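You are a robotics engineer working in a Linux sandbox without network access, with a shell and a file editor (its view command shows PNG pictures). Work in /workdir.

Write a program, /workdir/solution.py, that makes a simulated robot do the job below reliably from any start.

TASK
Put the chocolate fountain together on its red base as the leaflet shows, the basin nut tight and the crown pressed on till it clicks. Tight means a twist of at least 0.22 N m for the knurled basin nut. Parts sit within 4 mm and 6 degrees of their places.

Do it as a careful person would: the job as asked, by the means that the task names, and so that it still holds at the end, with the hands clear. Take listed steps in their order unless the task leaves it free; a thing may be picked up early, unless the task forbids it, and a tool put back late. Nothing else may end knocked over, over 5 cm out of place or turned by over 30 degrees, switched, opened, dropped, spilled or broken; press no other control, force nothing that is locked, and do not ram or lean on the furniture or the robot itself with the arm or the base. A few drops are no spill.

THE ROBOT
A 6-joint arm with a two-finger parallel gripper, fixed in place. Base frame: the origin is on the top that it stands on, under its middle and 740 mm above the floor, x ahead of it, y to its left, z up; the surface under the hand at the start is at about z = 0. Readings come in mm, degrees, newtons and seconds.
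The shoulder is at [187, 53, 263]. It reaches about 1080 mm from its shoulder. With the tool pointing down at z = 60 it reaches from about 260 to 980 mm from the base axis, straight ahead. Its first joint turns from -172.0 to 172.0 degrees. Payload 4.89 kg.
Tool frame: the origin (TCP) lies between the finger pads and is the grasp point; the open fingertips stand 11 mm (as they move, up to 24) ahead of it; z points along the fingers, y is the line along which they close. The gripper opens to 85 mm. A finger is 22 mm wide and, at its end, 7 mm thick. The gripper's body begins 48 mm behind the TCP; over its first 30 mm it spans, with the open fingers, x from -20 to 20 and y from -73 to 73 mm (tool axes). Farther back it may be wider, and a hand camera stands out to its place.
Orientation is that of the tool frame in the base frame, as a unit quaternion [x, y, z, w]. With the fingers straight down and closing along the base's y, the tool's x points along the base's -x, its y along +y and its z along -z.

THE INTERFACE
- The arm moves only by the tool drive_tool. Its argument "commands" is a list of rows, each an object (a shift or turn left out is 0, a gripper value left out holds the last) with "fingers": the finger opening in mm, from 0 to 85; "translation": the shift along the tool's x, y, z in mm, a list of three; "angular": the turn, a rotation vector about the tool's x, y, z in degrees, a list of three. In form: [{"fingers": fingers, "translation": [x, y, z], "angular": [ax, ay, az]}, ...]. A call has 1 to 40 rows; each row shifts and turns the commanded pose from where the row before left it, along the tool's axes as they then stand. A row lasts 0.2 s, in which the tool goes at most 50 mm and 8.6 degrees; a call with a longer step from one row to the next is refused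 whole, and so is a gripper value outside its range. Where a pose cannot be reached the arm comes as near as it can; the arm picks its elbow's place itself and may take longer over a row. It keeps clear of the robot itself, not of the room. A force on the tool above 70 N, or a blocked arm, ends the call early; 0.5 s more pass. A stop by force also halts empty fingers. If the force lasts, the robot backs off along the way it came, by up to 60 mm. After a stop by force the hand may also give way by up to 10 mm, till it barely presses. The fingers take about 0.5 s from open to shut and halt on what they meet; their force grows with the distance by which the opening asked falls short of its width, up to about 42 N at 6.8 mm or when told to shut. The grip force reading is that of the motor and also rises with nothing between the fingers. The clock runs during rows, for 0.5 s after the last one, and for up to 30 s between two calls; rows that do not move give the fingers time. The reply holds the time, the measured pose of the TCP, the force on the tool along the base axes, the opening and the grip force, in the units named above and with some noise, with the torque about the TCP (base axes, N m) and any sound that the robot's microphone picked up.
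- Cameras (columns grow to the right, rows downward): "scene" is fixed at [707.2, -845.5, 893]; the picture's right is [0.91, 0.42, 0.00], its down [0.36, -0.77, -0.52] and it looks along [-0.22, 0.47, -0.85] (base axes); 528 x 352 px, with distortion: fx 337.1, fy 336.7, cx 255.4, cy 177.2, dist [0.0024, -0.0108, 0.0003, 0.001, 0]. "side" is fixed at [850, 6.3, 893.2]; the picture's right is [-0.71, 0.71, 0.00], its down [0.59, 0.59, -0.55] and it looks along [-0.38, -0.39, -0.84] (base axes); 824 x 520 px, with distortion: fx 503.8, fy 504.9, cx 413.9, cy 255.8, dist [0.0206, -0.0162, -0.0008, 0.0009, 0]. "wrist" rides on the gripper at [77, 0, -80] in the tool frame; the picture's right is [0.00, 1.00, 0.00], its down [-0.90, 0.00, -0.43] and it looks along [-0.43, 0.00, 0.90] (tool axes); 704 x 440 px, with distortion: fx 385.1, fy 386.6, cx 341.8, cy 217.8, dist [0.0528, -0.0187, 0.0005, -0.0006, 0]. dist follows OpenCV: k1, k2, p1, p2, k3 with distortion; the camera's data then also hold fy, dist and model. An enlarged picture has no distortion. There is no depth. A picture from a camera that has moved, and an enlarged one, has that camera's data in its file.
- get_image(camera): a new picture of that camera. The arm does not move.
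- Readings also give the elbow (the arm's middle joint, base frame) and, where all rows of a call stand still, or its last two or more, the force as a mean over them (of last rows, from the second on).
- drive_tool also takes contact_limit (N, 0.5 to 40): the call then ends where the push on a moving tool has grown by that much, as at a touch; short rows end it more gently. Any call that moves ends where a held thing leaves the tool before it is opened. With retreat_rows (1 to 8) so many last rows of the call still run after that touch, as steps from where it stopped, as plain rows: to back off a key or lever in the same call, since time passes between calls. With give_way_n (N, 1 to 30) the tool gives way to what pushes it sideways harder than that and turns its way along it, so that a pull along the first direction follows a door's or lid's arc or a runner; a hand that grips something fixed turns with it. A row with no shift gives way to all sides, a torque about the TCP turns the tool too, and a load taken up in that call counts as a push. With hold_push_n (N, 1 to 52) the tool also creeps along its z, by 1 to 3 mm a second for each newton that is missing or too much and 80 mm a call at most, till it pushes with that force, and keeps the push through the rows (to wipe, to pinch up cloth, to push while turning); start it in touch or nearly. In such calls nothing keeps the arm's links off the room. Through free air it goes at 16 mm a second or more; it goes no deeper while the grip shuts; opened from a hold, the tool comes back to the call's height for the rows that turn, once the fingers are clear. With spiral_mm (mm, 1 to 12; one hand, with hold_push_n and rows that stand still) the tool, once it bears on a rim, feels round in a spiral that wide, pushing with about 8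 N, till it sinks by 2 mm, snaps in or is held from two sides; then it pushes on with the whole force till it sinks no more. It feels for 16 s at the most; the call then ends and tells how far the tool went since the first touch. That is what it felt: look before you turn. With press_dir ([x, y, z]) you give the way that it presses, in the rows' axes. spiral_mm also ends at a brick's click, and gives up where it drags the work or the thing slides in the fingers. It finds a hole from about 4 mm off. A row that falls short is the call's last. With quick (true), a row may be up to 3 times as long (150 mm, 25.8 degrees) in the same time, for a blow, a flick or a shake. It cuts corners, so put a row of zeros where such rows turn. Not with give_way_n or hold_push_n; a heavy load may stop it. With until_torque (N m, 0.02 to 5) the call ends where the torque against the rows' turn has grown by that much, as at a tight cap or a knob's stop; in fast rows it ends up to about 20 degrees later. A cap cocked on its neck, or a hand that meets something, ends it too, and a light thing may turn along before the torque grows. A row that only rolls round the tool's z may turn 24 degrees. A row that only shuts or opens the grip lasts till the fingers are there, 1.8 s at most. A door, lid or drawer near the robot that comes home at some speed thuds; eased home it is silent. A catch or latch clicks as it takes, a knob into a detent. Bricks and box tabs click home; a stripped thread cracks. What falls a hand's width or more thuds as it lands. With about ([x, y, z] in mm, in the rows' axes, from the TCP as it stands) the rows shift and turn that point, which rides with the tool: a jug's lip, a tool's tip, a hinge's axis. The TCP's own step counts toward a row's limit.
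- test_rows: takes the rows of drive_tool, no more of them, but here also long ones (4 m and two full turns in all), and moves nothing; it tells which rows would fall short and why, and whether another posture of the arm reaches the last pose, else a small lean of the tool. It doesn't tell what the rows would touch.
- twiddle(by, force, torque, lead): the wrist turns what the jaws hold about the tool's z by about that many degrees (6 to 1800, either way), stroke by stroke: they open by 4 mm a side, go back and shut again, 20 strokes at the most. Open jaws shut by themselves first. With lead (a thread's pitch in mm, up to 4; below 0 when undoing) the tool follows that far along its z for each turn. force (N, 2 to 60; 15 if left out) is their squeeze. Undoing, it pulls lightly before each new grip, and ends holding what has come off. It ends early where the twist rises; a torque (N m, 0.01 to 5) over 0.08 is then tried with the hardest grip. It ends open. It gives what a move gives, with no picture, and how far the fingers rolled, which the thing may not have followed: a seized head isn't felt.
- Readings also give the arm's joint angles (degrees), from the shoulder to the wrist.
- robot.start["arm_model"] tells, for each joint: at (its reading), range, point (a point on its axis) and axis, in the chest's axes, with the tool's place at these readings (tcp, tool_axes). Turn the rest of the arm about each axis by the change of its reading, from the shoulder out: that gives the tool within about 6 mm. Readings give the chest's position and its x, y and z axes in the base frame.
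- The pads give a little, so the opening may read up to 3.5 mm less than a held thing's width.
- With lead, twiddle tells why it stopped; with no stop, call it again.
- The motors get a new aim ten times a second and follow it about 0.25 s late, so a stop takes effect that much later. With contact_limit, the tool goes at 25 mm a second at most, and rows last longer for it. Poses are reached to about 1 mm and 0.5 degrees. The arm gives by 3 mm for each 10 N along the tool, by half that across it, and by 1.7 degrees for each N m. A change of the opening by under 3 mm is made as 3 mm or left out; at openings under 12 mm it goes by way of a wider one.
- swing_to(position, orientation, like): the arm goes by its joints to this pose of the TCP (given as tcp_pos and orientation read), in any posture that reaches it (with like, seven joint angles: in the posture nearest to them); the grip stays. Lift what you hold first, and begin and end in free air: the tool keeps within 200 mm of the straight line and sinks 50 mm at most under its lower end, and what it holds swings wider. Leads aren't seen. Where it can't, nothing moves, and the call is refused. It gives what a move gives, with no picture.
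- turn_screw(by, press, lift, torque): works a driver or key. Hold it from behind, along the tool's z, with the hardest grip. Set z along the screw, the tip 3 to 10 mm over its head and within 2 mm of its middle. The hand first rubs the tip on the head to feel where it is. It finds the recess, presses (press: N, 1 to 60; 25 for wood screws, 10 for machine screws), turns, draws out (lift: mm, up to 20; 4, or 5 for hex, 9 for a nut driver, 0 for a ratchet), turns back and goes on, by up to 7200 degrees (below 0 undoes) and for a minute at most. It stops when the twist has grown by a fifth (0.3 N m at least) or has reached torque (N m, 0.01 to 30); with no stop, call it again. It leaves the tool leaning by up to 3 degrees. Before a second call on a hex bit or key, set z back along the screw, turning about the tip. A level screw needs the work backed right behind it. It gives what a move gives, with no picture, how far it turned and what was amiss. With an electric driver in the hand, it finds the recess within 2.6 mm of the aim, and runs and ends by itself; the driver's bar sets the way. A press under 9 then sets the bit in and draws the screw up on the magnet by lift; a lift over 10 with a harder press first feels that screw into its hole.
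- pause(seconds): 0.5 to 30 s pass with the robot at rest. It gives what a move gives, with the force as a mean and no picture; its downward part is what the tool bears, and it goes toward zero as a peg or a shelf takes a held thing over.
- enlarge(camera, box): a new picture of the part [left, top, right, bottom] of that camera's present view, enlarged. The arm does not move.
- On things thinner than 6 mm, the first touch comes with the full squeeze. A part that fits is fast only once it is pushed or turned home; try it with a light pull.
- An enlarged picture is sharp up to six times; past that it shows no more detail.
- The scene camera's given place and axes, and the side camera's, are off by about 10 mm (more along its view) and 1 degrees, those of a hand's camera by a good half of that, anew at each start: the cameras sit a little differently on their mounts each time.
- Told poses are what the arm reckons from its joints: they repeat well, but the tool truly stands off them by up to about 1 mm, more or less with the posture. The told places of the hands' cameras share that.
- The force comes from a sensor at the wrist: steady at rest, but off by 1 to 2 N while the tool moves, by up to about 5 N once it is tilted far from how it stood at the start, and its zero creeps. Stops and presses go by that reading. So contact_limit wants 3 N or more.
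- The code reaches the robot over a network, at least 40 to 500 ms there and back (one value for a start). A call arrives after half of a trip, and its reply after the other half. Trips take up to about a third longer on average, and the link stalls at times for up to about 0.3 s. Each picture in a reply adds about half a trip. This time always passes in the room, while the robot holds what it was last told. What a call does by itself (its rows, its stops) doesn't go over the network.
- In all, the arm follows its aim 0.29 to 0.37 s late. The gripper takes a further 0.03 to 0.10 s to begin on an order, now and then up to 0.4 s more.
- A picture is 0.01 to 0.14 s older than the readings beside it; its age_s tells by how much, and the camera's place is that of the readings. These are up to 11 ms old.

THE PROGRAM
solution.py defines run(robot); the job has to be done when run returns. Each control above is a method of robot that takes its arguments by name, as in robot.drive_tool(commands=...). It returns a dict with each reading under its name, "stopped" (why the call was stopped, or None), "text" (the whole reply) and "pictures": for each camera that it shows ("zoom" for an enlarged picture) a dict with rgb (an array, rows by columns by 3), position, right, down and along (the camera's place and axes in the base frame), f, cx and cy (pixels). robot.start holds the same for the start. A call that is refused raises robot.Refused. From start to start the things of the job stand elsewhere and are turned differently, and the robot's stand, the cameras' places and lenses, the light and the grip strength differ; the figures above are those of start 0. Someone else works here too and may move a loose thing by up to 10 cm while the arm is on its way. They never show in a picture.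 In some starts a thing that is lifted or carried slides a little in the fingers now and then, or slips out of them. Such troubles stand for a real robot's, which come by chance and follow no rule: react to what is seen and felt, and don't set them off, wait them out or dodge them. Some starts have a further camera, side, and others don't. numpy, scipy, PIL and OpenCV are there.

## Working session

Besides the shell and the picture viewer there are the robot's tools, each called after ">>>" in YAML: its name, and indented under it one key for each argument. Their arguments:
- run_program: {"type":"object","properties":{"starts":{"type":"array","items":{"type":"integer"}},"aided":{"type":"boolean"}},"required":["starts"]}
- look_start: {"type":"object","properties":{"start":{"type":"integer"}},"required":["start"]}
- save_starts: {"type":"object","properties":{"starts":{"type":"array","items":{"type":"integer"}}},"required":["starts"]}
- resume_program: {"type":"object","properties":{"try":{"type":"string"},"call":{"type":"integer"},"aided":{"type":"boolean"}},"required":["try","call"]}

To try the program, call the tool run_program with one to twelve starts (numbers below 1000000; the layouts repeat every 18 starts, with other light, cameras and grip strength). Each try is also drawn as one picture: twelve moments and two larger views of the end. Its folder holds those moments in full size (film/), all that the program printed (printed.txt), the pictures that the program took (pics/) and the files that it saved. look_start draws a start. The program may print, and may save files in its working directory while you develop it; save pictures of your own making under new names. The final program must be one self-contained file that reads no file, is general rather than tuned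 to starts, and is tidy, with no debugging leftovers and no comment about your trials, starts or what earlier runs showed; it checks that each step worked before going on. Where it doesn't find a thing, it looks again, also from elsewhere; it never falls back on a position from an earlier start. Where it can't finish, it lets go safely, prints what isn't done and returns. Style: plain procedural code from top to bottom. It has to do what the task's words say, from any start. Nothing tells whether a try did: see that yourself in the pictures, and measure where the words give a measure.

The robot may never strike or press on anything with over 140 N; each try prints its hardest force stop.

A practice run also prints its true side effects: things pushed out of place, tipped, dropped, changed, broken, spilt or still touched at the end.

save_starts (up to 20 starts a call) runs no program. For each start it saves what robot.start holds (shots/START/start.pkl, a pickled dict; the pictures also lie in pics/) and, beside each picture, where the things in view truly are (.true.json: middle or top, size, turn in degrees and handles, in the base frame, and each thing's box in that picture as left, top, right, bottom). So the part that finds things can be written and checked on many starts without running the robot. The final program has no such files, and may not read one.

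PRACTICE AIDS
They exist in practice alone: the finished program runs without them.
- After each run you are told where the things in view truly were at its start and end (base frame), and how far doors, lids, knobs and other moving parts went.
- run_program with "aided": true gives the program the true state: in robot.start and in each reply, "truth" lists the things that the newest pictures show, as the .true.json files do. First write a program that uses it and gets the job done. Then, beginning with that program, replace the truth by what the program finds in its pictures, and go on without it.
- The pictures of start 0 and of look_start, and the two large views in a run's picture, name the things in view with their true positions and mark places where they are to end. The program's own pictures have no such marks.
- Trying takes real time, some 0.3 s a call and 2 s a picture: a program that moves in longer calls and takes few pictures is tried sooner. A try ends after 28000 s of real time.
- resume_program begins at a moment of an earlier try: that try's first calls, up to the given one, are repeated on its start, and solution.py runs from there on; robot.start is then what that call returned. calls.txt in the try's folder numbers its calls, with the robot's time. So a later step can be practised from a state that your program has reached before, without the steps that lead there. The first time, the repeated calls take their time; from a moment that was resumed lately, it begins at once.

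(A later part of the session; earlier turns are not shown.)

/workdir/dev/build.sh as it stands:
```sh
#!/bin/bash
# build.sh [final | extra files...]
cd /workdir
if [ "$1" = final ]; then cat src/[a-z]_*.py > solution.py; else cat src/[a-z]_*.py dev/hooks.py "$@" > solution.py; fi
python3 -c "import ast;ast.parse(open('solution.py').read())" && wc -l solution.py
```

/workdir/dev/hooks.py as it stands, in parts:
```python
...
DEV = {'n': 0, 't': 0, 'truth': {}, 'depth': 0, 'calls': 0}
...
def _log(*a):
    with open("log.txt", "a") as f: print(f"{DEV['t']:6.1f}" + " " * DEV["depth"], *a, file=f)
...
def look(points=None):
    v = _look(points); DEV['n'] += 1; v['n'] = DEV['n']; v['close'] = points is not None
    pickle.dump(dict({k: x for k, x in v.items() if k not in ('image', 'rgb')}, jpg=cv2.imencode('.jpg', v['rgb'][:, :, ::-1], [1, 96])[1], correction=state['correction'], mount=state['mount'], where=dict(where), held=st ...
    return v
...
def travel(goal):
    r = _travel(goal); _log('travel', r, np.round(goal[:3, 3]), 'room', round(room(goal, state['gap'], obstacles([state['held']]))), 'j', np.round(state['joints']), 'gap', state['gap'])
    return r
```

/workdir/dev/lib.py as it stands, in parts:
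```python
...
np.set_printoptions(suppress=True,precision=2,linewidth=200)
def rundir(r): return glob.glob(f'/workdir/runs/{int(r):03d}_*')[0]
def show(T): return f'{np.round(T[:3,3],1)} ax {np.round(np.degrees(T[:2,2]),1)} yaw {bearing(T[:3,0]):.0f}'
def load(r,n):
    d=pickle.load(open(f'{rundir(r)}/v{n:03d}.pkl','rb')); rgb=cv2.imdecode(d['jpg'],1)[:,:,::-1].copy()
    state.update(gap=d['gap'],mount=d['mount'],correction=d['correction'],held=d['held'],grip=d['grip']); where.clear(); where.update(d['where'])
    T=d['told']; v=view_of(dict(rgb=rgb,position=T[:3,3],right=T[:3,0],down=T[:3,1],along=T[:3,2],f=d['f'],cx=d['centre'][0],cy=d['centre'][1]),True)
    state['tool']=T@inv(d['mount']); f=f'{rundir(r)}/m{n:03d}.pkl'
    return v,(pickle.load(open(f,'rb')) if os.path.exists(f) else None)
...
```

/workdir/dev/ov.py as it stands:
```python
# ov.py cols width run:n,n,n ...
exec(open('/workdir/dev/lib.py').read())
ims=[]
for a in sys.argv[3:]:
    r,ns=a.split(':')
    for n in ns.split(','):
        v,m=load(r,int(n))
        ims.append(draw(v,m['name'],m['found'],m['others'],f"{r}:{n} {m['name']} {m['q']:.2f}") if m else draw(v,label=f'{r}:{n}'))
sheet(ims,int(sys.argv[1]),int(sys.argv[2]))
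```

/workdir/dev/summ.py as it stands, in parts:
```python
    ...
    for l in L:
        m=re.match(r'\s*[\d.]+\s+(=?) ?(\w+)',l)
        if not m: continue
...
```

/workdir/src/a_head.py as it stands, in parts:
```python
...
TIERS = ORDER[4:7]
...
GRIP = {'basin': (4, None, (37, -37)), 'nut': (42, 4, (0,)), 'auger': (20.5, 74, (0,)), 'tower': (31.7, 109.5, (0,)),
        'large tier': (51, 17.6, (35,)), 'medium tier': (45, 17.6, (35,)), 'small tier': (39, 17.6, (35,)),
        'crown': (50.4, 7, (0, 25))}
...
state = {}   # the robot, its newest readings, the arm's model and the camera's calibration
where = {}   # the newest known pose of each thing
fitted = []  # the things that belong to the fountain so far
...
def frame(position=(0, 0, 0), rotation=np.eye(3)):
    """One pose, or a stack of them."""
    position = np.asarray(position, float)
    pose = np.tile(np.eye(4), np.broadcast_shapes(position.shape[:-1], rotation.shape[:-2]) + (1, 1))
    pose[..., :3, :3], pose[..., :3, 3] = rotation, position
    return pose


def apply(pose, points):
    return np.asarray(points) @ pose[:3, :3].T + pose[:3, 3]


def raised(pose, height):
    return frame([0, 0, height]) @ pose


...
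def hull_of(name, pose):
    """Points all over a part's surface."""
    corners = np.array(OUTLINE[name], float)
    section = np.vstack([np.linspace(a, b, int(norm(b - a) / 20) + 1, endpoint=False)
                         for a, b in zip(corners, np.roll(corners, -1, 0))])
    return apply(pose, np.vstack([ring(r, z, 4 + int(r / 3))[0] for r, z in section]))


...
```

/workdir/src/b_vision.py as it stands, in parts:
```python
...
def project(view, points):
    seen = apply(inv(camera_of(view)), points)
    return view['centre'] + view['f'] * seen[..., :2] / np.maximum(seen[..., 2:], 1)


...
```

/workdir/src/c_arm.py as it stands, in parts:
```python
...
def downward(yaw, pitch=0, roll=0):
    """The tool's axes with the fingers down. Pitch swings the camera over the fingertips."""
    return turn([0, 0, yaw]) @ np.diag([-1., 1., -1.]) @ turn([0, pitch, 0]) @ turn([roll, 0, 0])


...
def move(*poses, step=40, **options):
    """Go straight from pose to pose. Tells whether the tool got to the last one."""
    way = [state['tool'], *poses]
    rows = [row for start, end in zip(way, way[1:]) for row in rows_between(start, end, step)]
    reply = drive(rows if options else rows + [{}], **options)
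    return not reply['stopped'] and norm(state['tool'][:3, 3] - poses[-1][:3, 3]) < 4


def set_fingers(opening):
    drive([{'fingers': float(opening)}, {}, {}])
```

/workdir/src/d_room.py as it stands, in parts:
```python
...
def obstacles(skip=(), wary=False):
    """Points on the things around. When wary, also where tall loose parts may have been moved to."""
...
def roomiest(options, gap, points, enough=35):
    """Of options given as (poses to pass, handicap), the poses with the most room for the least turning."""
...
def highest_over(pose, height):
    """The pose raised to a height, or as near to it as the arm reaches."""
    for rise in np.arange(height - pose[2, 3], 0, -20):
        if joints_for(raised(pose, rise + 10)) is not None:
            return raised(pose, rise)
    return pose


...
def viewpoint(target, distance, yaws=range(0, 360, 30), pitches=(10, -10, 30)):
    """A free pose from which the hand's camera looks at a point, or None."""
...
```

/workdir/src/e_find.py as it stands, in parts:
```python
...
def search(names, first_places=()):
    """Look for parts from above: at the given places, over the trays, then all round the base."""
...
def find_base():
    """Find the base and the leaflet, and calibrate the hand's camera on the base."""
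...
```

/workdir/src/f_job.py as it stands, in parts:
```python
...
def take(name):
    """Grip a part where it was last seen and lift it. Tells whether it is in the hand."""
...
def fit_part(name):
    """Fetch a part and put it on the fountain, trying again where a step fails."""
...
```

```bash
cd /workdir; python3 dev/summ.py 17 | cut -c1-200 | awk '{k=substr($0,1,12); c++; if ($1=="=====") c=0; if (c<26) print}'
```

```text
===== 017_start24 ['The fountain is assembled.']
['take'] 466.8   v66 small tier q 0.04 [584.6 -35.1   5.7] ax [-0.7  1.7] yaw 0 d [7.  3.3 0.9] | true [493.0, -34.0] z [4.0, 34.0] tilt 0 yaw 91.0
[] 468.9  = take False
['search'] 470.8  search ['small tier']
   minq {'basin': 0.86, 'base': 0.82, 'nut': 0.84, 'auger': 0.82, 'tower': 0.82, 'large': 0.93, 'mediu': 0.91, 'small': 0.04, 'crown': 0.95}
===== 017_start25 ['The fountain is assembled.']
['is_home'] 290.3   v36 nut q 0.61 [ 428.5 -444.7   62.7] ax [ 0.2 -1. ] yaw 0 d [ 0.7  0.2 -1.6] | true [427.0, -444.0] z [64.0, 81.0] tilt 0 yaw 112.0
   minq {'basin': 0.87, 'base': 0.88, 'nut': 0.61, 'auger': 0.82, 'tower': 0.81, 'large': 0.91, 'mediu': 0.93, 'small': 0.88, 'crown': 0.91}
===== 017_start26 ['The fountain is assembled.']
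   minq {'basin': 0.85, 'base': 0.9, 'nut': 0.76, 'auger': 0.81, 'tower': 0.84, 'large': 0.92, 'mediu': 0.91, 'small': 0.95, 'crown': 0.85}
===== 017_start27 ['The fountain is assembled.']
['take'] 519.0   v80 crown q 0.93 [531.   12.4  30.9] ax [-0.3 -0.8] yaw -0 d [-0.1  0.5 -3.9] | true [530.0, 13.0] z [31.0, 53.0] tilt 1 yaw -179.0
   minq {'basin': 0.85, 'base': 0.94, 'nut': 0.81, 'auger': 0.8, 'tower': 0.76, 'large': 0.93, 'mediu': 0.89, 'small': 0.89, 'crown': 0.9}
===== 017_start28 ['Not done: auger, tower, large tier, medium tier, small tier, crown']
['search'] 38.0  v16 auger q 0.49 [ 319.2 -744.5   -4.3] ax [-0.1 -0.2] yaw -81 d [ 0.3 -0.4 -8.3] | true [319.0, -746.0] z [4.0, 114.0] tilt 0 yaw 95.0
['line_up'] 60.9   v21 basin q 0.87 [ 401.4 -492.3  115.5] ax [-0.2 -0.5] yaw -15 d [-2.  -1.3 -3.8] | true [402.0, -493.0] z [115.0, 152.0] tilt 0 yaw 79.0
['take'] 298.0   v38 auger q 0.59 [ 318.9 -745.    -5.4] ax [-0. -0.] yaw -80 d [-0.3 -0.5 -1.1] | true [319.0, -746.0] z [4.0, 114.0] tilt 0 yaw 95.0
['take'] 302.8   v39 auger q 0.58 [ 319.2 -745.1   -7.8] ax [0.1 0.2] yaw -113 d [ 0.3 -0.1 -2.4] | true [319.0, -746.0] z [4.0, 114.0] tilt 0 yaw 95.0
['take'] 304.3   v40 auger q 0.63 [ 319.  -745.2   -7.8] ax [0.1 0.2] yaw -112 d [-0.2 -0.1  0.1] | true [319.0, -746.0] z [4.0, 114.0] tilt 0 yaw 95.0
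['take'] 308.4   v41 auger q 0.61 [ 317.7 -744.2   26.8] ax [0.2 0.1] yaw -111 d [-1.   1.3 -0.2] | true [318.0, -745.0] z [39.0, 149.0] tilt 0 yaw 95.0
['line_up'] 313.6   v42 auger q 0.51 [ 411.7 -430.1  115.8] ax [0.  0.2] yaw -108 d [-0.2  1.7 -2.6] | true [412.0, -432.0] z [130.0, 241.0] tilt 0 yaw 100.0
['line_up'] 316.6   v45 auger q 0.58 [ 410.4 -460.3  104.2] ax [-0.1 -0.1] yaw -80 d [0.2 0.7 3.5] | true [411.0, -462.0] z [115.0, 225.0] tilt 1 yaw 108.0
['line_up'] 318.7   v46 auger q 0.54 [ 410.4 -460.4  101. ] ax [ 0.1 -0.1] yaw -98 d [ 0.8  0.5 -0.2] | true [411.0, -461.0] z [112.0, 222.0] tilt 0 yaw 90.0
['is_home'] 328.0   v47 auger q 0.70 [ 410.6 -460.9   93.5] ax [ 0.1 -0.1] yaw -75 d [-0.2 -0.9 11.5] | true [411.0, -461.0] z [82.0, 192.0] tilt 0 yaw 80.0
[] 328.0  = is_home False
['take'] 332.2   v48 auger q 0.52 [ 410.9 -460.4   92.7] ax [ 0. -0.] yaw -77 d [ 0.3  0.5 -0.8] | true [411.0, -461.0] z [82.0, 192.0] tilt 0 yaw 80.0
['take'] 337.1   v49 auger q 0.59 [ 410.8 -460.7   90.7] ax [0.  0.1] yaw -116 d [-0.1 -0.3 -2.1] | true [411.0, -461.0] z [82.0, 192.0] tilt 0 yaw 80.0
['take'] 338.5   v50 auger q 0.56 [ 411.2 -460.7   88.8] ax [-0.   0.1] yaw -147 d [ 0.4  0.  -1.9] | true [411.0, -461.0] z [82.0, 192.0] tilt 0 yaw 80.0
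['take'] 339.9   v51 auger q 0.58 [ 411.2 -460.8   88.9] ax [0.  0.1] yaw -146 d [ 0.  -0.1  0.1] | true [411.0, -461.0] z [82.0, 192.0] tilt 0 yaw 80.0
[] 342.2  = take False
['search'] 344.0  search ['auger']
['search'] 369.8   v62 auger q 0.46 [ 220.4 -311.4    4.6] ax [0.1 0.5] yaw -163 d [ 0.2 -0.6  0.6] | true [411.0, -461.0] z [82.0, 192.0] tilt 0 yaw 80.0
[] 369.8  = take False
['search'] 372.4  search ['auger']
[] 397.0  = take False
['search'] 399.8  search ['auger']
[] 424.0  = take False
['search'] 426.8  search ['auger']
[] 451.8  = take False
===== 017_start29 ['Not done: basin, nut, auger, tower, large tier, medium tier, small tier, crown']
['line_up'] 61.7   v23 base q 0.00 [ 456.2 -411.9    0. ] ax [0. 0.] yaw 0 d [0. 0. 0.] | true [417.0, -336.0] z [0.0, 95.0] tilt 0 yaw -147.0
['find_fountain_again'] 61.7   find_fountain_again
['line_up'] 65.6   = find_fountain_again None
['line_up'] 69.1   v26 base q 0.15 [ 419.8 -347.2   -2.4] ax [0.  0.2] yaw -0 d [-0.2  8.4 -2.4] | true [417.0, -336.0] z [0.0, 95.0] tilt 0 yaw -147.0
['find_fountain_again'] 69.1   find_fountain_again
['line_up'] 73.0   = find_fountain_again None
['line_up'] 76.4   v29 base q 0.31 [ 424.8 -323.    -1.5] ax [0.1 0.1] yaw -0 d [-6.1 -0.9 -1.5] | true [417.0, -336.0] z [0.0, 95.0] tilt 0 yaw -147.0
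['find_fountain_again'] 76.4   find_fountain_again
['line_up'] 80.3   = find_fountain_again None
['line_up'] 83.7   v32 base q 0.36 [ 425.8 -320.1    1.4] ax [0.2 0.1] yaw -0 d [-5.4 -5.6  1.4] | true [417.0, -336.0] z [0.0, 95.0] tilt 0 yaw -147.0
['find_fountain_again'] 83.7   find_fountain_again
['line_up'] 87.6   = find_fountain_again None
[] 87.6  = line_up False
['line_up'] 91.0   v35 base q 0.41 [ 424.  -321.5   -1.6] ax [ 0.  -0.1] yaw 0 d [-7.3 -7.  -1.6] | true [417.0, -336.0] z [0.0, 95.0] tilt 0 yaw -147.0
['find_fountain_again'] 91.0   find_fountain_again
['line_up'] 94.9   = find_fountain_again None
['line_up'] 98.3   v38 base q 0.41 [ 423.5 -320.8   -0.8] ax [ 0.1 -0.1] yaw 0 d [-7.8 -6.3 -0.8] | true [417.0, -336.0] z [0.0, 95.0] tilt 0 yaw -147.0
['find_fountain_again'] 98.3   find_fountain_again
['line_up'] 102.2   = find_fountain_again None
['line_up'] 105.8   v41 base q 0.36 [ 428.3 -322.4    1. ] ax [ 0.  -0.1] yaw 0 d [-9.2 -0.6  1. ] | true [417.0, -336.0] z [0.0, 95.0] tilt 0 yaw -147.0
['find_fountain_again'] 105.8   find_fountain_again
['line_up'] 109.6   = find_fountain_again None
['line_up'] 113.1   v44 base q 0.33 [ 428.6 -322.2    1.4] ax [ 0.1 -0.2] yaw 0 d [-8.8 -0.4  1.4] | true [417.0, -336.0] z [0.0, 95.0] tilt 0 yaw -147.0
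['find_fountain_again'] 113.1   find_fountain_again
['line_up'] 116.9   = find_fountain_again None
===== 017_start30 ['Not done: basin, nut, auger, tower, large tier, medium tier, small tier, crown']
['line_up'] 57.2   v23 base q 0.11 [ 529.  -368.4    0.1] ax [-0.1 -0.1] yaw -0 d [3.5 9.  0.1] | true [450.0, -399.0] z [0.0, 95.0] tilt 0 yaw 170.0
['find_fountain_again'] 57.2   find_fountain_again
['line_up'] 61.6   = find_fountain_again None
['line_up'] 64.8   v26 base q 0.10 [ 519.9 -377.9   -1.8] ax [-0.1 -0.1] yaw -0 d [-5.6 -0.5 -1.8] | true [450.0, -399.0] z [0.0, 95.0] tilt 0 yaw 170.0
['find_fountain_again'] 64.8   find_fountain_again
['line_up'] 68.2   = find_fountain_again None
['line_up'] 71.4   v29 base q 0.11 [ 522.  -379.7   -0.7] ax [-0.3  0.2] yaw 0 d [-3.5 -2.2 -0.7] | true [450.0, -399.0] z [0.0, 95.0] tilt 0 yaw 170.0
['find_fountain_again'] 71.4   find_fountain_again
['line_up'] 74.8   = find_fountain_again None
['line_up'] 78.0   v32 base q 0.09 [ 520.7 -379.6   -2.1] ax [-0.1  0.1] yaw 0 d [-4.8 -2.2 -2.1] | true [450.0, -399.0] z [0.0, 95.0] tilt 0 yaw 170.0
['find_fountain_again'] 78.0   find_fountain_again
['line_up'] 81.6   = find_fountain_again None
[] 81.6  = line_up False
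['line_up'] 84.8   v35 base q 0.12 [ 525.8 -385.7   -1.8] ax [-0.1 -0.1] yaw -0 d [ 0.3 -8.3 -1.8] | true [450.0, -399.0] z [0.0, 95.0] tilt 0 yaw 170.0
['find_fountain_again'] 84.8   find_fountain_again
['line_up'] 88.2   = find_fountain_again None
['line_up'] 91.4   v38 base q 0.09 [ 525.5 -376.3   -1.8] ax [-0.1  0. ] yaw 0 d [ 0.   1.2 -1.8] | true [450.0, -399.0] z [0.0, 95.0] tilt 0 yaw 170.0
['find_fountain_again'] 91.4   find_fountain_again
['line_up'] 94.8   = find_fountain_again None
['line_up'] 98.4   v41 base q 0.37 [ 456.  -417.2    2.1] ax [-0.2  0.1] yaw 0 d [-8.4  1.4  2.1] | true [450.0, -399.0] z [0.0, 95.0] tilt 0 yaw 170.0
['find_fountain_again'] 98.4   find_fountain_again
['line_up'] 101.9   = find_fountain_again None
['line_up'] 105.0   v44 base q 0.34 [ 454.5 -415.7    0. ] ax [0.1 0.1] yaw -0 d [-8.3  4.2  0. ] | true [450.0, -399.0] z [0.0, 95.0] tilt 0 yaw 170.0
['find_fountain_again'] 105.0   find_fountain_again
['line_up'] 108.5   = find_fountain_again None
===== 017_start31 ['Not done: basin, nut, auger, tower, large tier, medium tier, small tier, crown']
['line_up'] 54.5   v20 base q 0.12 [624.6  -0.   -1.7] ax [ 0.  -0.2] yaw 0 d [ 6.1 -8.7 -1.7] | true [544.0, 73.0] z [0.0, 95.0] tilt 0 yaw -91.0
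['find_fountain_again'] 54.5   find_fountain_again
['line_up'] 57.9   = find_fountain_again None
['line_up'] 61.1   v23 base q 0.13 [614.5   5.1  -1.7] ax [-0.1  0.2] yaw 0 d [-4.  -3.6 -1.7] | true [544.0, 73.0] z [0.0, 95.0] tilt 0 yaw -91.0
['find_fountain_again'] 61.1   find_fountain_again
['line_up'] 64.5   = find_fountain_again None
['line_up'] 67.7   v26 base q 0.10 [625.5   5.9  -0.5] ax [-0.2  0.2] yaw 0 d [ 7.  -2.7 -0.5] | true [544.0, 73.0] z [0.0, 95.0] tilt 0 yaw -91.0
['find_fountain_again'] 67.7   find_fountain_again
['line_up'] 71.1   = find_fountain_again None
['line_up'] 74.2   v29 base q 0.08 [627.    5.2  -0.6] ax [-0.   0.1] yaw 0 d [ 8.5 -3.5 -0.6] | true [544.0, 73.0] z [0.0, 95.0] tilt 0 yaw -91.0
['find_fountain_again'] 74.2   find_fountain_again
['line_up'] 77.6   = find_fountain_again None
[] 77.6  = line_up False
['line_up'] 80.8   v32 base q 0.08 [621.5   7.5  -3.9] ax [0.  0.2] yaw -0 d [ 3.  -1.2 -3.9] | true [544.0, 73.0] z [0.0, 95.0] tilt 0 yaw -91.0
['find_fountain_again'] 80.8   find_fountain_again
['line_up'] 84.2   = find_fountain_again None
['line_up'] 87.3   v35 base q 0.00 [618.5   8.7   0. ] ax [0. 0.] yaw 0 d [0. 0. 0.] | true [544.0, 73.0] z [0.0, 95.0] tilt 0 yaw -91.0
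['find_fountain_again'] 87.3   find_fountain_again
['line_up'] 90.7   = find_fountain_again None
['line_up'] 93.8   v38 base q 0.00 [618.5   8.7   0. ] ax [0. 0.] yaw 0 d [0. 0. 0.] | true [544.0, 73.0] z [0.0, 95.0] tilt 0 yaw -91.0
['find_fountain_again'] 93.8   find_fountain_again
['line_up'] 97.2   = find_fountain_again None
['line_up'] 100.3   v41 base q 0.00 [618.5   8.7   0. ] ax [0. 0.] yaw 0 d [0. 0. 0.] | true [544.0, 73.0] z [0.0, 95.0] tilt 0 yaw -91.0
['find_fountain_again'] 100.3   find_fountain_again
['line_up'] 103.7   = find_fountain_again None
===== 017_start33 ['The fountain is assembled.']
['take'] 354.0   v55 large tier q 0.07 [868.7 294.1   8.6] ax [2.4 0.3] yaw -0 d [-6.4 -6.2  4.2] | true [857.0, 240.0] z [4.0, 34.0] tilt 0 yaw 55.0
[] 355.8  = take False
['search'] 357.2  search ['large tier']
[] 450.2  = take False
['search'] 452.1  search ['small tier']
   minq {'basin': 0.96, 'base': 0.94, 'nut': 0.85, 'auger': 0.74, 'tower': 0.82, 'large': 0.07, 'mediu': 0.94, 'small': 0.96, 'crown': 0.96}
===== 017_start34 ['Not done: basin, nut, auger, tower, large tier, medium tier, small tier, crown']
['line_up'] 59.5   v23 basin q 0.85 [ 440.4 -436.5  116.1] ax [ 1.2 -1.8] yaw -15 d [-3.9  0.7 -4.8] | true [440.0, -437.0] z [112.0, 156.0] tilt 2 yaw 76.0
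['line_up'] 59.5   v24 base q 0.00 [ 452.3 -407.2    0. ] ax [0. 0.] yaw 0 d [0. 0. 0.] | true [531.0, -377.0] z [0.0, 95.0] tilt 0 yaw -151.0
['find_fountain_again'] 59.5   find_fountain_again
['line_up'] 63.1   = find_fountain_again None
['line_up'] 66.8   v26 basin q 0.25 [ 518.  -411.5  122.4] ax [-0.5 -2.3] yaw -15 d [ 1.3 -2.   3.2] | true [521.0, -409.0] z [65.0, 160.0] tilt 15 yaw 79.0
['line_up'] 66.8   v27 basin q 0.31 [ 524.6 -405.   130.6] ax [-4.1  5.9] yaw -10 d [ 7.8  4.  11.3] | true [521.0, -409.0] z [65.0, 160.0] tilt 15 yaw 79.0
['line_up'] 66.8   v28 base q 0.65 [ 531.2 -376.9    0.2] ax [0.2 0.1] yaw 0 d [6.9 3.3 0.2] | true [531.0, -377.0] z [0.0, 95.0] tilt 0 yaw -151.0
['line_up'] 70.0   v29 basin q 0.26 [ 527.8 -375.1  100.6] ax [-1.3  2.4] yaw -15 d [-2.8  2.   1.7] | true [531.0, -379.0] z [67.0, 135.0] tilt 8 yaw 78.0
['line_up'] 70.0   v30 basin q 0.26 [ 541.5 -392.2   93.7] ax [-9.   7.6] yaw -4 d [ 10.7 -15.6  -5.2] | true [531.0, -379.0] z [67.0, 135.0] tilt 8 yaw 78.0
['is_home'] 83.4   v31 basin q 0.13 [ 533.  -376.8   65.1] ax [0.3 0.6] yaw -15 d [1.7 0.  5.1] | true [541.0, -374.0] z [40.0, 151.0] tilt 20 yaw 80.0
[] 83.4  = is_home False
['take'] 89.0   v32 basin q 0.23 [ 526.6 -364.7   62. ] ax [3.3 0.6] yaw -15 d [-9.4 11.5  4.7] | true [541.0, -374.0] z [40.0, 151.0] tilt 20 yaw 80.0
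[] 91.0  = take False
['search'] 92.8  search ['basin']
[] 135.6 = fit_part False
   minq {'basin': 0.13, 'base': 0.0}
===== 017_start35 ['The fountain is assembled.']
['find_base'] 24.5  v2 base q 0.68 [ 375.  -467.1    6.9] ax [0. 0.] yaw -0 d [ 3.9 -2.8  6.9] | true [374.0, -471.0] z [0.0, 95.0] tilt 0 yaw 80.0
['line_up'] 459.4   travel False [ 380. -465.  266.] room 25 j [-34.  -7. 128.  97. 116. -44.] gap 0.0
[] 459.4  = line_up False
['search'] 461.5  search ['large tier']
[] 479.2  = take False
['search'] 481.4  search ['large tier']
   minq {'basin': 0.86, 'base': 0.88, 'nut': 0.72, 'auger': 0.78, 'tower': 0.81, 'large': 0.9, 'mediu': 0.92, 'small': 0.97, 'crown': 0.89}
===== 017_start36 ['The fountain is assembled.']
['take'] 77.6   v27 nut q 0.00 [ 394.4 -568.     4. ] ax [ 0.1 -0.1] yaw 0 d [0. 0. 0.] | true [443.0, -592.0] z [4.0, 21.0] tilt 0 yaw 90.0
[] 79.5  = take False
['search'] 81.0  search ['nut']
['line_up'] 348.4   v55 tower q 0.96 [ 439.7 -373.4  212.8] ax [0.3 0.4] yaw -23 d [ 0.1 -0.7 -4.5] | true [440.0, -374.0] z [213.0, 348.0] tilt 0 yaw 67.0
   minq {'basin': 0.87, 'base': 0.86, 'nut': 0.0, 'auger': 0.79, 'tower': 0.86, 'large': 0.86, 'mediu': 0.91, 'small': 0.93, 'crown': 0.86}
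```

```bash
cd /workdir; grep -n "left the tool" runs/017*/log.txt | cut -c1-260; echo; sed -n '/fit_part small tier/,/fit_part crown/p' runs/017_start33/log.txt | cut -c1-220; echo; sed -n '/fit_part large tier/,/fit_part medium/p' runs/017_start35/log.txt | cut -c1-220; echo;  sed -n '/fit_part basin/,/is_home/p' runs/017_start34/log.txt | cut -c1-220
```

```text
runs/017_start33/log.txt:185: 450.2   >> stopped in row 5: the held thing left the tool; the commanded pose is now the measured one {} [972.2, 211.1, 76.7] F [-0.1, 1.7, -0.5] gap 0.0
runs/017_start35/log.txt:153: 459.4   >> stopped in row 6: the held thing left the tool; the commanded pose is now the measured one {} [315.3, -136.4, 243.2] F [-2.3, -0.1, -2.1] gap 0.0
runs/017_start35/log.txt:164: 479.2   >> stopped in row 6: the held thing left the tool; the commanded pose is now the measured one {} [323.7, -125.3, 80.1] F [-1.9, -0.7, -1.9] gap 16.8

 435.4 fit_part small tier
 435.4  take small tier
 442.1   travel True [972. 212. 102.] room 46 j [  12.   71.   40.  132.  119. -128.] gap 56.0
 442.1   v74 small tier q 1.00 [976.9 207.5   4.4] ax [ 0.2 -0.1] yaw 0 d [0.3 0.4 0.5] | true [978.0, 207.0] z [4.0, 34.0] tilt 0 yaw -131.0
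 446.3   v75 small tier q 0.99 [977.  207.7   4.8] ax [ 0.2 -0.1] yaw 0 d [0.1 0.2 0.4] | true [978.0, 207.0] z [4.0, 34.0] tilt 0 yaw -131.0
 447.3   v76 small tier q 0.99 [976.7 207.6   4.5] ax [ 0.2 -0.2] yaw 0 d [-0.3 -0.1 -0.2] | true [978.0, 207.0] z [4.0, 34.0] tilt 0 yaw -131.0
 450.2   >> stopped in row 5: the held thing left the tool; the commanded pose is now the measured one {} [972.2, 211.1, 76.7] F [-0.1, 1.7, -0.5] gap 0.0
 450.2  = take False
 452.1  search ['small tier']
 456.1   travel True [901.  73. 277.] room 152 j [ -7.  49.  46.  99.  81. -66.] gap 85.3
 456.1   v78 small tier q 1.00 [974.7 205.6   4.5] ax [ 0.1 -0.3] yaw 0 d [-0.3  0.2  0.5] | true [976.0, 205.0] z [4.0, 34.0] tilt 0 yaw -129.0
 456.1  = search []
 456.1  take small tier
 462.2   travel True [970. 210. 102.] room 46 j [  12.   70.   41.  132.  118. -128.] gap 56.3
 462.2   v79 small tier q 1.00 [975.1 205.9   4.7] ax [ 0.2 -0.1] yaw 0 d [0.5 0.3 0.3] | true [976.0, 205.0] z [4.0, 34.0] tilt 0 yaw -129.0
 466.2   v80 small tier q 0.98 [975.2 205.7   4.5] ax [ 0.2 -0.2] yaw -0 d [ 0.  -0.2 -0.3] | true [976.0, 205.0] z [4.0, 34.0] tilt 0 yaw -129.0
 467.3   v81 small tier q 0.98 [975.  205.5   4.5] ax [ 0.1 -0.2] yaw -0 d [-0.2 -0.2  0.1] | true [976.0, 205.0] z [4.0, 34.0] tilt 0 yaw -129.0
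 470.7   v82 small tier q 0.99 [975.2 204.6  39.3] ax [ 0.2 -0.2] yaw 0 d [-0.8  0.1 -0.5] | true [976.0, 204.0] z [39.0, 69.0] tilt 0 yaw -129.0
 470.7  = take True
 470.7  line_up small tier 0
 476.7   travel True [672.   7. 267.] room 25 j [  1.  23.  95. 118. 125. -90.] gap 40.0
 476.7   v83 small tier q 0.97 [672.    0.5 225.5] ax [0.1 0. ] yaw -44 d [-0.2  0.6 -0. ] | true [673.0, 0.0] z [224.0, 255.0] tilt 0 yaw -174.0
 476.7   v84 tower q 0.93 [671.7  -0.2  64.6] ax [ 0.  -0.1] yaw 46 d [-0.2  0.6  0.2] | true [673.0, -1.0] z [64.0, 199.0] tilt 0 yaw 135.0
 478.5   v85 small tier q 0.96 [671.9  -0.6 203.8] ax [0.2 0. ] yaw -44 d [-0.3  0.6 -0.3] | true [673.0, -1.0] z [203.0, 233.0] tilt 0 yaw -174.0
 478.5  = line_up True
 478.5  slide_on small tier
 483.5   >> stopped in row 20: the force on the tool changed by as much as was asked; the commanded pose now lies on the r {} [672.5, 6.8, 201.1] F [-0.7, 0.7, 0.8] gap 40.0
 483.5  = slide_on True
 486.6  is_home small tier
 489.9   travel True [615. -34. 316.] room 109 j [-22.   5. 107. 119.  81. -51.] gap 56.0
 489.9   v86 small tier q 0.98 [671.5  -0.2 157.5] ax [ 0.3 -0.5] yaw -44 d [-0.3  0.2 -1. ] | true [673.0, -1.0] z [157.0, 188.0] tilt 0 yaw -174.0
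 489.9  = is_home True
 489.9 = fit_part True
 489.9 fit_part crown

 440.4 fit_part large tier
 440.4  take large tier
 447.0   travel True [ 317. -137.  101.] room 47 j [-34.  12. 137. 124. 116. -43.] gap 68.2
 447.0   v70 large tier q 1.00 [ 309.8 -139.1    4.6] ax [0.  0.1] yaw 0 d [-0.4 -0.4 -0.3] | true [310.0, -140.0] z [4.0, 34.0] tilt 0 yaw 90.0
 452.2   v71 large tier q 1.00 [ 309.8 -138.9    4.7] ax [-0.1  0.1] yaw 0 d [0.  0.1 0.1] | true [310.0, -140.0] z [4.0, 34.0] tilt 0 yaw 90.0
 456.6   v72 large tier q 0.98 [ 309.2 -138.    39.4] ax [0.1 0.1] yaw -0 d [-0.3  0.3 -0.3] | true [309.0, -139.0] z [39.0, 69.0] tilt 0 yaw 90.0
 456.6  = take True
 456.6  line_up large tier 0
 459.4   >> stopped in row 6: the held thing left the tool; the commanded pose is now the measured one {} [315.3, -136.4, 243.2] F [-2.3, -0.1, -2.1] gap 0.0
 459.4   travel False [ 380. -465.  266.] room 25 j [-34.  -7. 128.  97. 116. -44.] gap 0.0
 459.4  = line_up False
 461.5  search ['large tier']
 463.9   travel True [ 258. -139.  312.] room 117 j [-59. -36. 133.  92.  98. -59.] gap 85.0
 463.9   v74 large tier q 1.00 [ 317.8 -128.9    5.1] ax [ 0.1 -0. ] yaw 0 d [-0.1  0.2  0.7] | true [318.0, -130.0] z [4.0, 34.0] tilt 0 yaw 88.0
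 463.9  = search []
 463.9  take large tier
 470.1   travel True [ 324. -125.  101.] room 47 j [-29.  12. 140. 132. 119. -53.] gap 68.2
 470.1   v75 large tier q 1.00 [ 318.1 -129.2    4.5] ax [-0.1  0.1] yaw 0 d [ 0.3 -0.3 -0.6] | true [318.0, -130.0] z [4.0, 34.0] tilt 0 yaw 88.0
 475.2   v76 large tier q 1.00 [ 317.9 -128.9    4.8] ax [-0.1  0. ] yaw -0 d [-0.1  0.3  0.2] | true [318.0, -130.0] z [4.0, 34.0] tilt 0 yaw 88.0
 479.2   >> stopped in row 6: the held thing left the tool; the commanded pose is now the measured one {} [323.7, -125.3, 80.1] F [-1.9, -0.7, -1.9] gap 16.8
 479.2  = take False
 481.4  search ['large tier']
 484.4   travel True [ 275. -155.  312.] room 143 j [-56. -34. 133.  99. 100. -86.] gap 85.0
 484.4   v78 large tier q 1.00 [ 317.7 -129.     5. ] ax [ 0. -0.] yaw 0 d [-0.2  0.2  0.6] | true [318.0, -130.0] z [4.0, 34.0] tilt 0 yaw 87.0
 484.4  = search []
 484.4  take large tier
 490.6   travel True [ 323. -124.  101.] room 47 j [-26.  11. 145. 143. 123. -67.] gap 67.9
 490.6   v79 large tier q 0.99 [ 317.9 -129.4    4.5] ax [-0.1  0.1] yaw 0 d [ 0.3 -0.3 -0.5] | true [318.0, -130.0] z [4.0, 34.0] tilt 0 yaw 87.0
 495.8   v80 large tier q 1.00 [ 317.8 -129.3    4.4] ax [-0.1  0. ] yaw -0 d [-0.1  0.  -0.1] | true [318.0, -130.0] z [4.0, 34.0] tilt 0 yaw 87.0
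 500.2   v81 large tier q 0.97 [ 316.6 -129.1   38.9] ax [ 0.2 -0.1] yaw -0 d [-0.4  0.  -0.3] | true [317.0, -130.0] z [38.0, 69.0] tilt 0 yaw 88.0
 500.2  = take True
 500.2  line_up large tier 5
 506.4   travel True [ 380. -462.  266.] room 25 j [-55.  17. 106. 126. 125. -96.] gap 50.7
 506.4   v82 large tier q 0.93 [ 374.3 -466.2  223.5] ax [ 0.2 -0.3] yaw -5 d [ 0.6  0.2 -0.1] | true [374.0, -467.0] z [222.0, 254.0] tilt 0 yaw 83.0
 506.4   v83 tower q 0.86 [ 374.9 -466.4   64.5] ax [-0.1  0. ] yaw 80 d [ 1.4 -0.4  0.1] | true [375.0, -467.0] z [64.0, 199.0] tilt 0 yaw 78.0
 509.3   v84 large tier q 0.90 [ 374.3 -466.5  204.8] ax [-0.   0.1] yaw -5 d [0.6 0.2 0.2] | true [374.0, -468.0] z [204.0, 234.0] tilt 0 yaw 84.0
 509.3  = line_up True
 509.3  slide_on large tier
 521.1   >> stopped in row 6: the force on the tool changed by as much as was asked; the commanded pose now lies on the ro {} [381.3, -462.2, 136.5] F [-1.4, -1.3, -1.0] gap 50.7
 521.1  = slide_on True
 524.7  is_home large tier
 528.1   travel True [ 342. -524.  254.] room 61 j [ -78.   21.   92.  104.   82. -139.] gap 67.5
 528.1   v85 large tier q 0.98 [ 374.6 -466.7   95.5] ax [ 0.5 -0.1] yaw -5 d [-0.  -0.4  0.2] | true [375.0, -468.0] z [94.0, 125.0] tilt 0 yaw 84.0
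 528.1  = is_home True
 528.1 = fit_part True
 528.1 fit_part medium tier

  36.2 fit_part basin
  36.2  take basin
  45.0   travel True [ 584. -564.   84.] room 31 j [-47.  53.  79. 144. 125. -20.] gap 16.4
  45.0   v19 basin q 0.87 [ 525.7 -666.2    3.9] ax [ 0.1 -0.1] yaw 0 d [ 0.1 -0.8 -0.1] | true [525.0, -666.0] z [4.0, 39.0] tilt 0 yaw 88.0
  49.1   v20 basin q 0.90 [ 525.8 -666.1    3.7] ax [ 0.1 -0.1] yaw 0 d [ 0.1  0.1 -0.2] | true [525.0, -666.0] z [4.0, 39.0] tilt 0 yaw 88.0
  50.4   v21 basin q 0.89 [ 525.9 -666.     3.6] ax [ 0.1 -0.1] yaw 0 d [ 0.  0. -0.] | true [525.0, -666.0] z [4.0, 39.0] tilt 0 yaw 88.0
  54.3   v22 basin q 0.93 [ 527.5 -666.2   37.7] ax [ 1.4 -0.9] yaw 0 d [ 2.1  0.3 -1.8] | true [528.0, -666.0] z [35.0, 76.0] tilt 2 yaw 90.0
  54.3  = take True
  54.3  line_up basin 0
  59.5   travel True [ 504. -373.  160.] room 25 j [-39.  30. 104. 131. 127.   7.] gap 3.2
  59.5   v23 basin q 0.85 [ 440.4 -436.5  116.1] ax [ 1.2 -1.8] yaw -15 d [-3.9  0.7 -4.8] | true [440.0, -437.0] z [112.0, 156.0] tilt 2 yaw 76.0
  59.5   v24 base q 0.00 [ 452.3 -407.2    0. ] ax [0. 0.] yaw 0 d [0. 0. 0.] | true [531.0, -377.0] z [0.0, 95.0] tilt 0 yaw -151.0
  59.5   find_fountain_again
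  63.1    travel True [ 413. -385.  353.] room 133 j [-60.   8.  93.  93.  95. -30.] gap 3.2
  63.1   = find_fountain_again None
  66.8   travel True [ 579. -345.  165.] room 25 j [-33.  34.  94. 122. 127.  16.] gap 4.0
  66.8   v26 basin q 0.25 [ 518.  -411.5  122.4] ax [-0.5 -2.3] yaw -15 d [ 1.3 -2.   3.2] | true [521.0, -409.0] z [65.0, 160.0] tilt 15 yaw 79.0
  66.8   v27 basin q 0.31 [ 524.6 -405.   130.6] ax [-4.1  5.9] yaw -10 d [ 7.8  4.  11.3] | true [521.0, -409.0] z [65.0, 160.0] tilt 15 yaw 79.0
  66.8   v28 base q 0.65 [ 531.2 -376.9    0.2] ax [0.2 0.1] yaw 0 d [6.9 3.3 0.2] | true [531.0, -377.0] z [0.0, 95.0] tilt 0 yaw -151.0
  70.0   v29 basin q 0.26 [ 527.8 -375.1  100.6] ax [-1.3  2.4] yaw -15 d [-2.8  2.   1.7] | true [531.0, -379.0] z [67.0, 135.0] tilt 8 yaw 78.0
  70.0   v30 basin q 0.26 [ 541.5 -392.2   93.7] ax [-9.   7.6] yaw -4 d [ 10.7 -15.6  -5.2] | true [531.0, -379.0] z [67.0, 135.0] tilt 8 yaw 78.0
  70.0  = line_up True
  70.0  slide_on basin
  76.2  = slide_on True
  80.4  is_home basin
```

```bash
cd /workdir; python3 - <<'E'
p='dev/lib.py'; s=open(p).read()
s=s.replace("def rundir(r): return glob.glob(f'/workdir/runs/{int(r):03d}_*')[0]","def rundir(r):\n    a,*b=str(r).split('.'); return glob.glob(f'/workdir/runs/{int(a):03d}_start'+(b[0] if b else '*'))[0]")
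open(p,'w').write(s)
p='dev/summ.py'; s=open(p).read()
s=s.replace(r"(=?) ?(\w+)',l)",r"(=?) ?(\w+|>>)',l)")
open(p,'w').write(s)
E
python3 dev/ov.py 3 620 17.28:16,38,41,45,47,48 17.34:23,25,26
```

```text
(no output)
```

View /tmp/m.png

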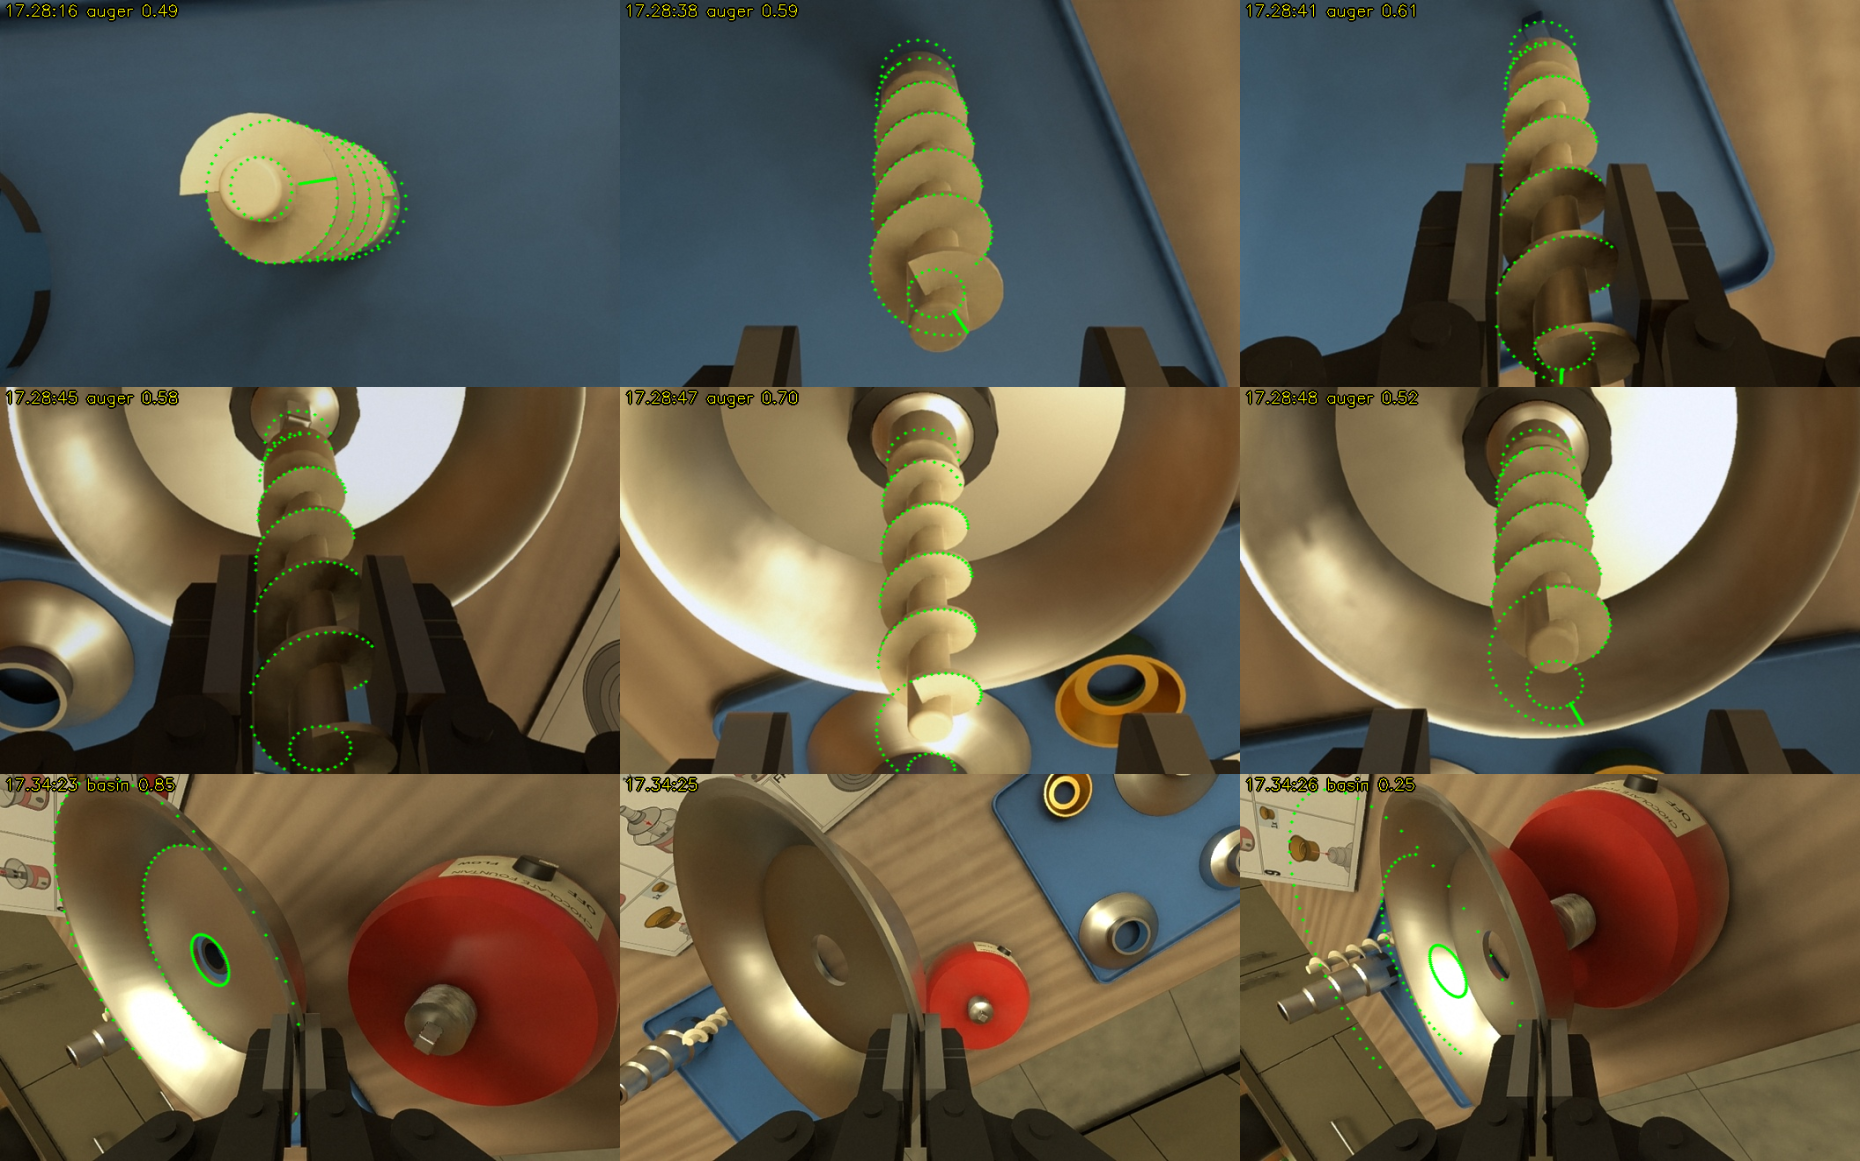

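```bash
cd /workdir; python3 -c "
import json;d=json.load(open('shots/0/pics/000_scene.true.json')) if __import__('os').path.exists('shots/0/pics/000_scene.true.json') else None
print(json.dumps(d)[:1500])"; ls shots/0/pics; cat > dev/x2.py <<'E'

def _tip(name, angle, spot=None, clear=4):
    if not take(name):
        search([name]); take(name)
    part = state['tool'] @ state['grip']; spot = where[name][:3, 3] if spot is None else np.array(spot, float)
    opts = []
    for yaw in range(0, 360, 20):
        lean = GRIP[name][2][0]
        R = downward(yaw, lean - angle)
        T = frame((0, 0, 0), R); h = hull_of(name, T @ state['grip'])
        T = frame(np.r_[spot[:2] - h[:, :2].mean(0), 4 + clear - h[:, 2].min()], R)
        low = apply(T, [[0, 0, -75], [0, 0, -160], [80, 0, -90], [-45, 0, -88]])[:, 2] - [45, 45, 25, 30]
        T = raised(T, max(0, 8 - low.min()))
        opts.append(([raised(T, 60), T], 0))
    poses = roomiest(opts, state['gap'], obstacles([name]))
    _log('tip', name, poses is not None)
    if poses is None: return
    travel(poses[0]); move(poses[1], step=8, contact_limit=8)
    where[name] = state['tool'] @ state['grip']; state['held'] = None
    set_fingers(85); move(state['tool'] @ frame([0, 0, -60]), step=10); move(highest_over(state['tool'], 250))

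def _shoot(places):
    for p in places:
        for dist, yaw, pitch in ((420, None, 10), (300, 0, 25), (300, 120, 0)):
            pose = viewpoint(np.array(p, float), dist, range(0, 360, 30) if yaw is None else [yaw, yaw + 30, yaw - 30], (pitch,))
            if pose is None: continue
            travel(pose); v = look(); _log('wide', v['n'], p)
            for t in DEV['r'].get('truth', []):
                if t['tilt'] > 10 and 'leaflet' not in t['name']:
                    c = np.array(t['centre']); px = project(v, c[None])[0]
                    if (px > 60).all() and (px < v['size'] - 60).all():
                        z = look(c + np.vstack([np.eye(3), -np.eye(3)]) * max(t['size']) * .6); _log('zoom', z['n'], t)

def assemble():
    move(highest_over(state['tool'], 350))
    find_base(); fitted.append('base')
    search(['tower', 'basin', *TIERS, 'auger', 'crown', 'nut'])
    spot = where['basin'][:3, 3].copy()
    fit_part('basin'); fitted.append('basin')
    b = where['base'][:3, 3]
    _tip('tower', 55, spot + [0, -20, 0])
    _tip('auger', 55, b + [150, -30, 0])
    _tip('nut', 65)
    _tip('crown', 68)
    _tip('small tier', 100)
    _tip('medium tier', 100)
    _tip('large tier', 100)
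    _shoot([spot - [50, 0, 0], b + [120, 0, 0], where['large tier'][:3, 3] * .5 + where['medium tier'][:3, 3] * .5])
E
dev/build.sh dev/x2.py
```

```text
{"time_s": 0.0, "things": [{"name": "fountain base", "centre": [423.0, -399.0, 48.0], "size": [136.0, 136.0, 95.0], "yaw": 68.0, "tilt": 0, "foot_top_z": [0.0, 95.0], "box": [213, 155, 259, 201]}, {"name": "fountain basin", "centre": [518.0, -663.0, 22.0], "size": [170.0, 170.0, 35.0], "yaw": 86.0, "tilt": 0, "foot_top_z": [4.0, 39.0], "box": [190, 238, 258, 306]}, {"name": "fountain auger", "centre": [381.0, -648.0, 59.0], "size": [21.0, 21.0, 110.0], "yaw": 86.0, "tilt": 0, "foot_top_z": [4.0, 114.0], "box": [170, 231, 186, 252]}, {"name": "fountain tower", "centre": [381.0, -734.0, 72.0], "size": [51.0, 51.0, 135.0], "yaw": 86.0, "tilt": 0, "foot_top_z": [4.0, 139.0], "box": [144, 255, 176, 288]}, {"name": "large fountain tier", "centre": [398.0, -67.0, 19.0], "size": [124.0, 124.0, 30.0], "yaw": 91.0, "tilt": 0, "foot_top_z": [4.0, 34.0], "box": [253, 92, 289, 119]}, {"name": "medium fountain tier", "centre": [530.0, -184.0, 19.0], "size": [100.0, 100.0, 30.0], "yaw": 91.0, "tilt": 0, "foot_top_z": [4.0, 34.0], "box": [279, 129, 310, 154]}, {"name": "small fountain tier", "centre": [516.0, -27.0, 19.0], "size": [76.0, 76.0, 30.0], "yaw": -79.0, "tilt": 0, "foot_top_z": [4.0, 34.0], "box": [296, 97, 318, 115]}, {"name": "knurled basin nut", "centre": [394.0, -569.0, 13.0], "size": [42.0, 42.0, 17.0], "yaw": 86.0, "tilt": 0, "foot_top_z": [4.0, 21.0], "box": [193, 217, 208, 232]}, {"name": "fountain crown", "centre": [413.0, -205.0, 15.0], "size": [52.0, 52.0, 21.0], "yaw":
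000_scene.json
000_scene.png
000_scene.true.json
000_side.json
000_side.png
000_side.true.json
000_wrist.json
000_wrist.png
000_wrist.true.json
1107 solution.py
```

>>> run_program:
  starts: [26]
  aided: true

```text
start 26: the program ran to its end; ended at 357 s after 203 calls; force stops 0; side effects: none; picture: runs/018_start26/film.png
truly, at the start (base frame, mm): fountain base middle [496.0, -409.0, 48.0], turned -68.0 degrees; fountain basin middle [517.0, -697.0, 22.0], turned 79.0 degrees; fountain auger middle [383.0, -666.0, 59.0], turned 79.0 degrees; fountain tower middle [373.0, -751.0, 72.0], turned 79.0 degrees; large fountain tier middle [405.0, -102.0, 19.0], turned 86.0 degrees; medium fountain tier middle [526.0, -231.0, 19.0], turned 86.0 degrees; small fountain tier middle [563.0, -111.0, 19.0], turned 51.0 degrees; knurled basin nut middle [406.0, -589.0, 13.0], turned 79.0 degrees; fountain crown middle [417.0, -230.0, 15.0], turned 114.0 degrees; tier draining tray middle [461.0, -161.0, 6.0], turned 86.0 degrees
truly, at the end (base frame, mm): fountain base middle [496.0, -409.0, 48.0], turned -68.0 degrees; fountain basin middle [497.0, -410.0, 78.0], turned 77.0 degrees; fountain auger middle [643.0, -437.0, 11.0], turned 169.0 degrees; fountain tower middle [482.0, -754.0, 27.0], turned 111.0 degrees; large fountain tier middle [456.0, -57.0, 21.0], turned 100.0 degrees; medium fountain tier middle [529.0, -200.0, 19.0], turned -23.0 degrees; small fountain tier middle [543.0, -73.0, 19.0], turned 132.0 degrees; knurled basin nut middle [397.0, -585.0, 25.0], turned 113.0 degrees; fountain crown middle [423.0, -216.0, 15.0], turned -159.0 degrees; tier draining tray middle [461.0, -161.0, 6.0], turned 86.0 degrees
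Not done: nut, auger, tower, large tier, medium tier, small tier, crown
```

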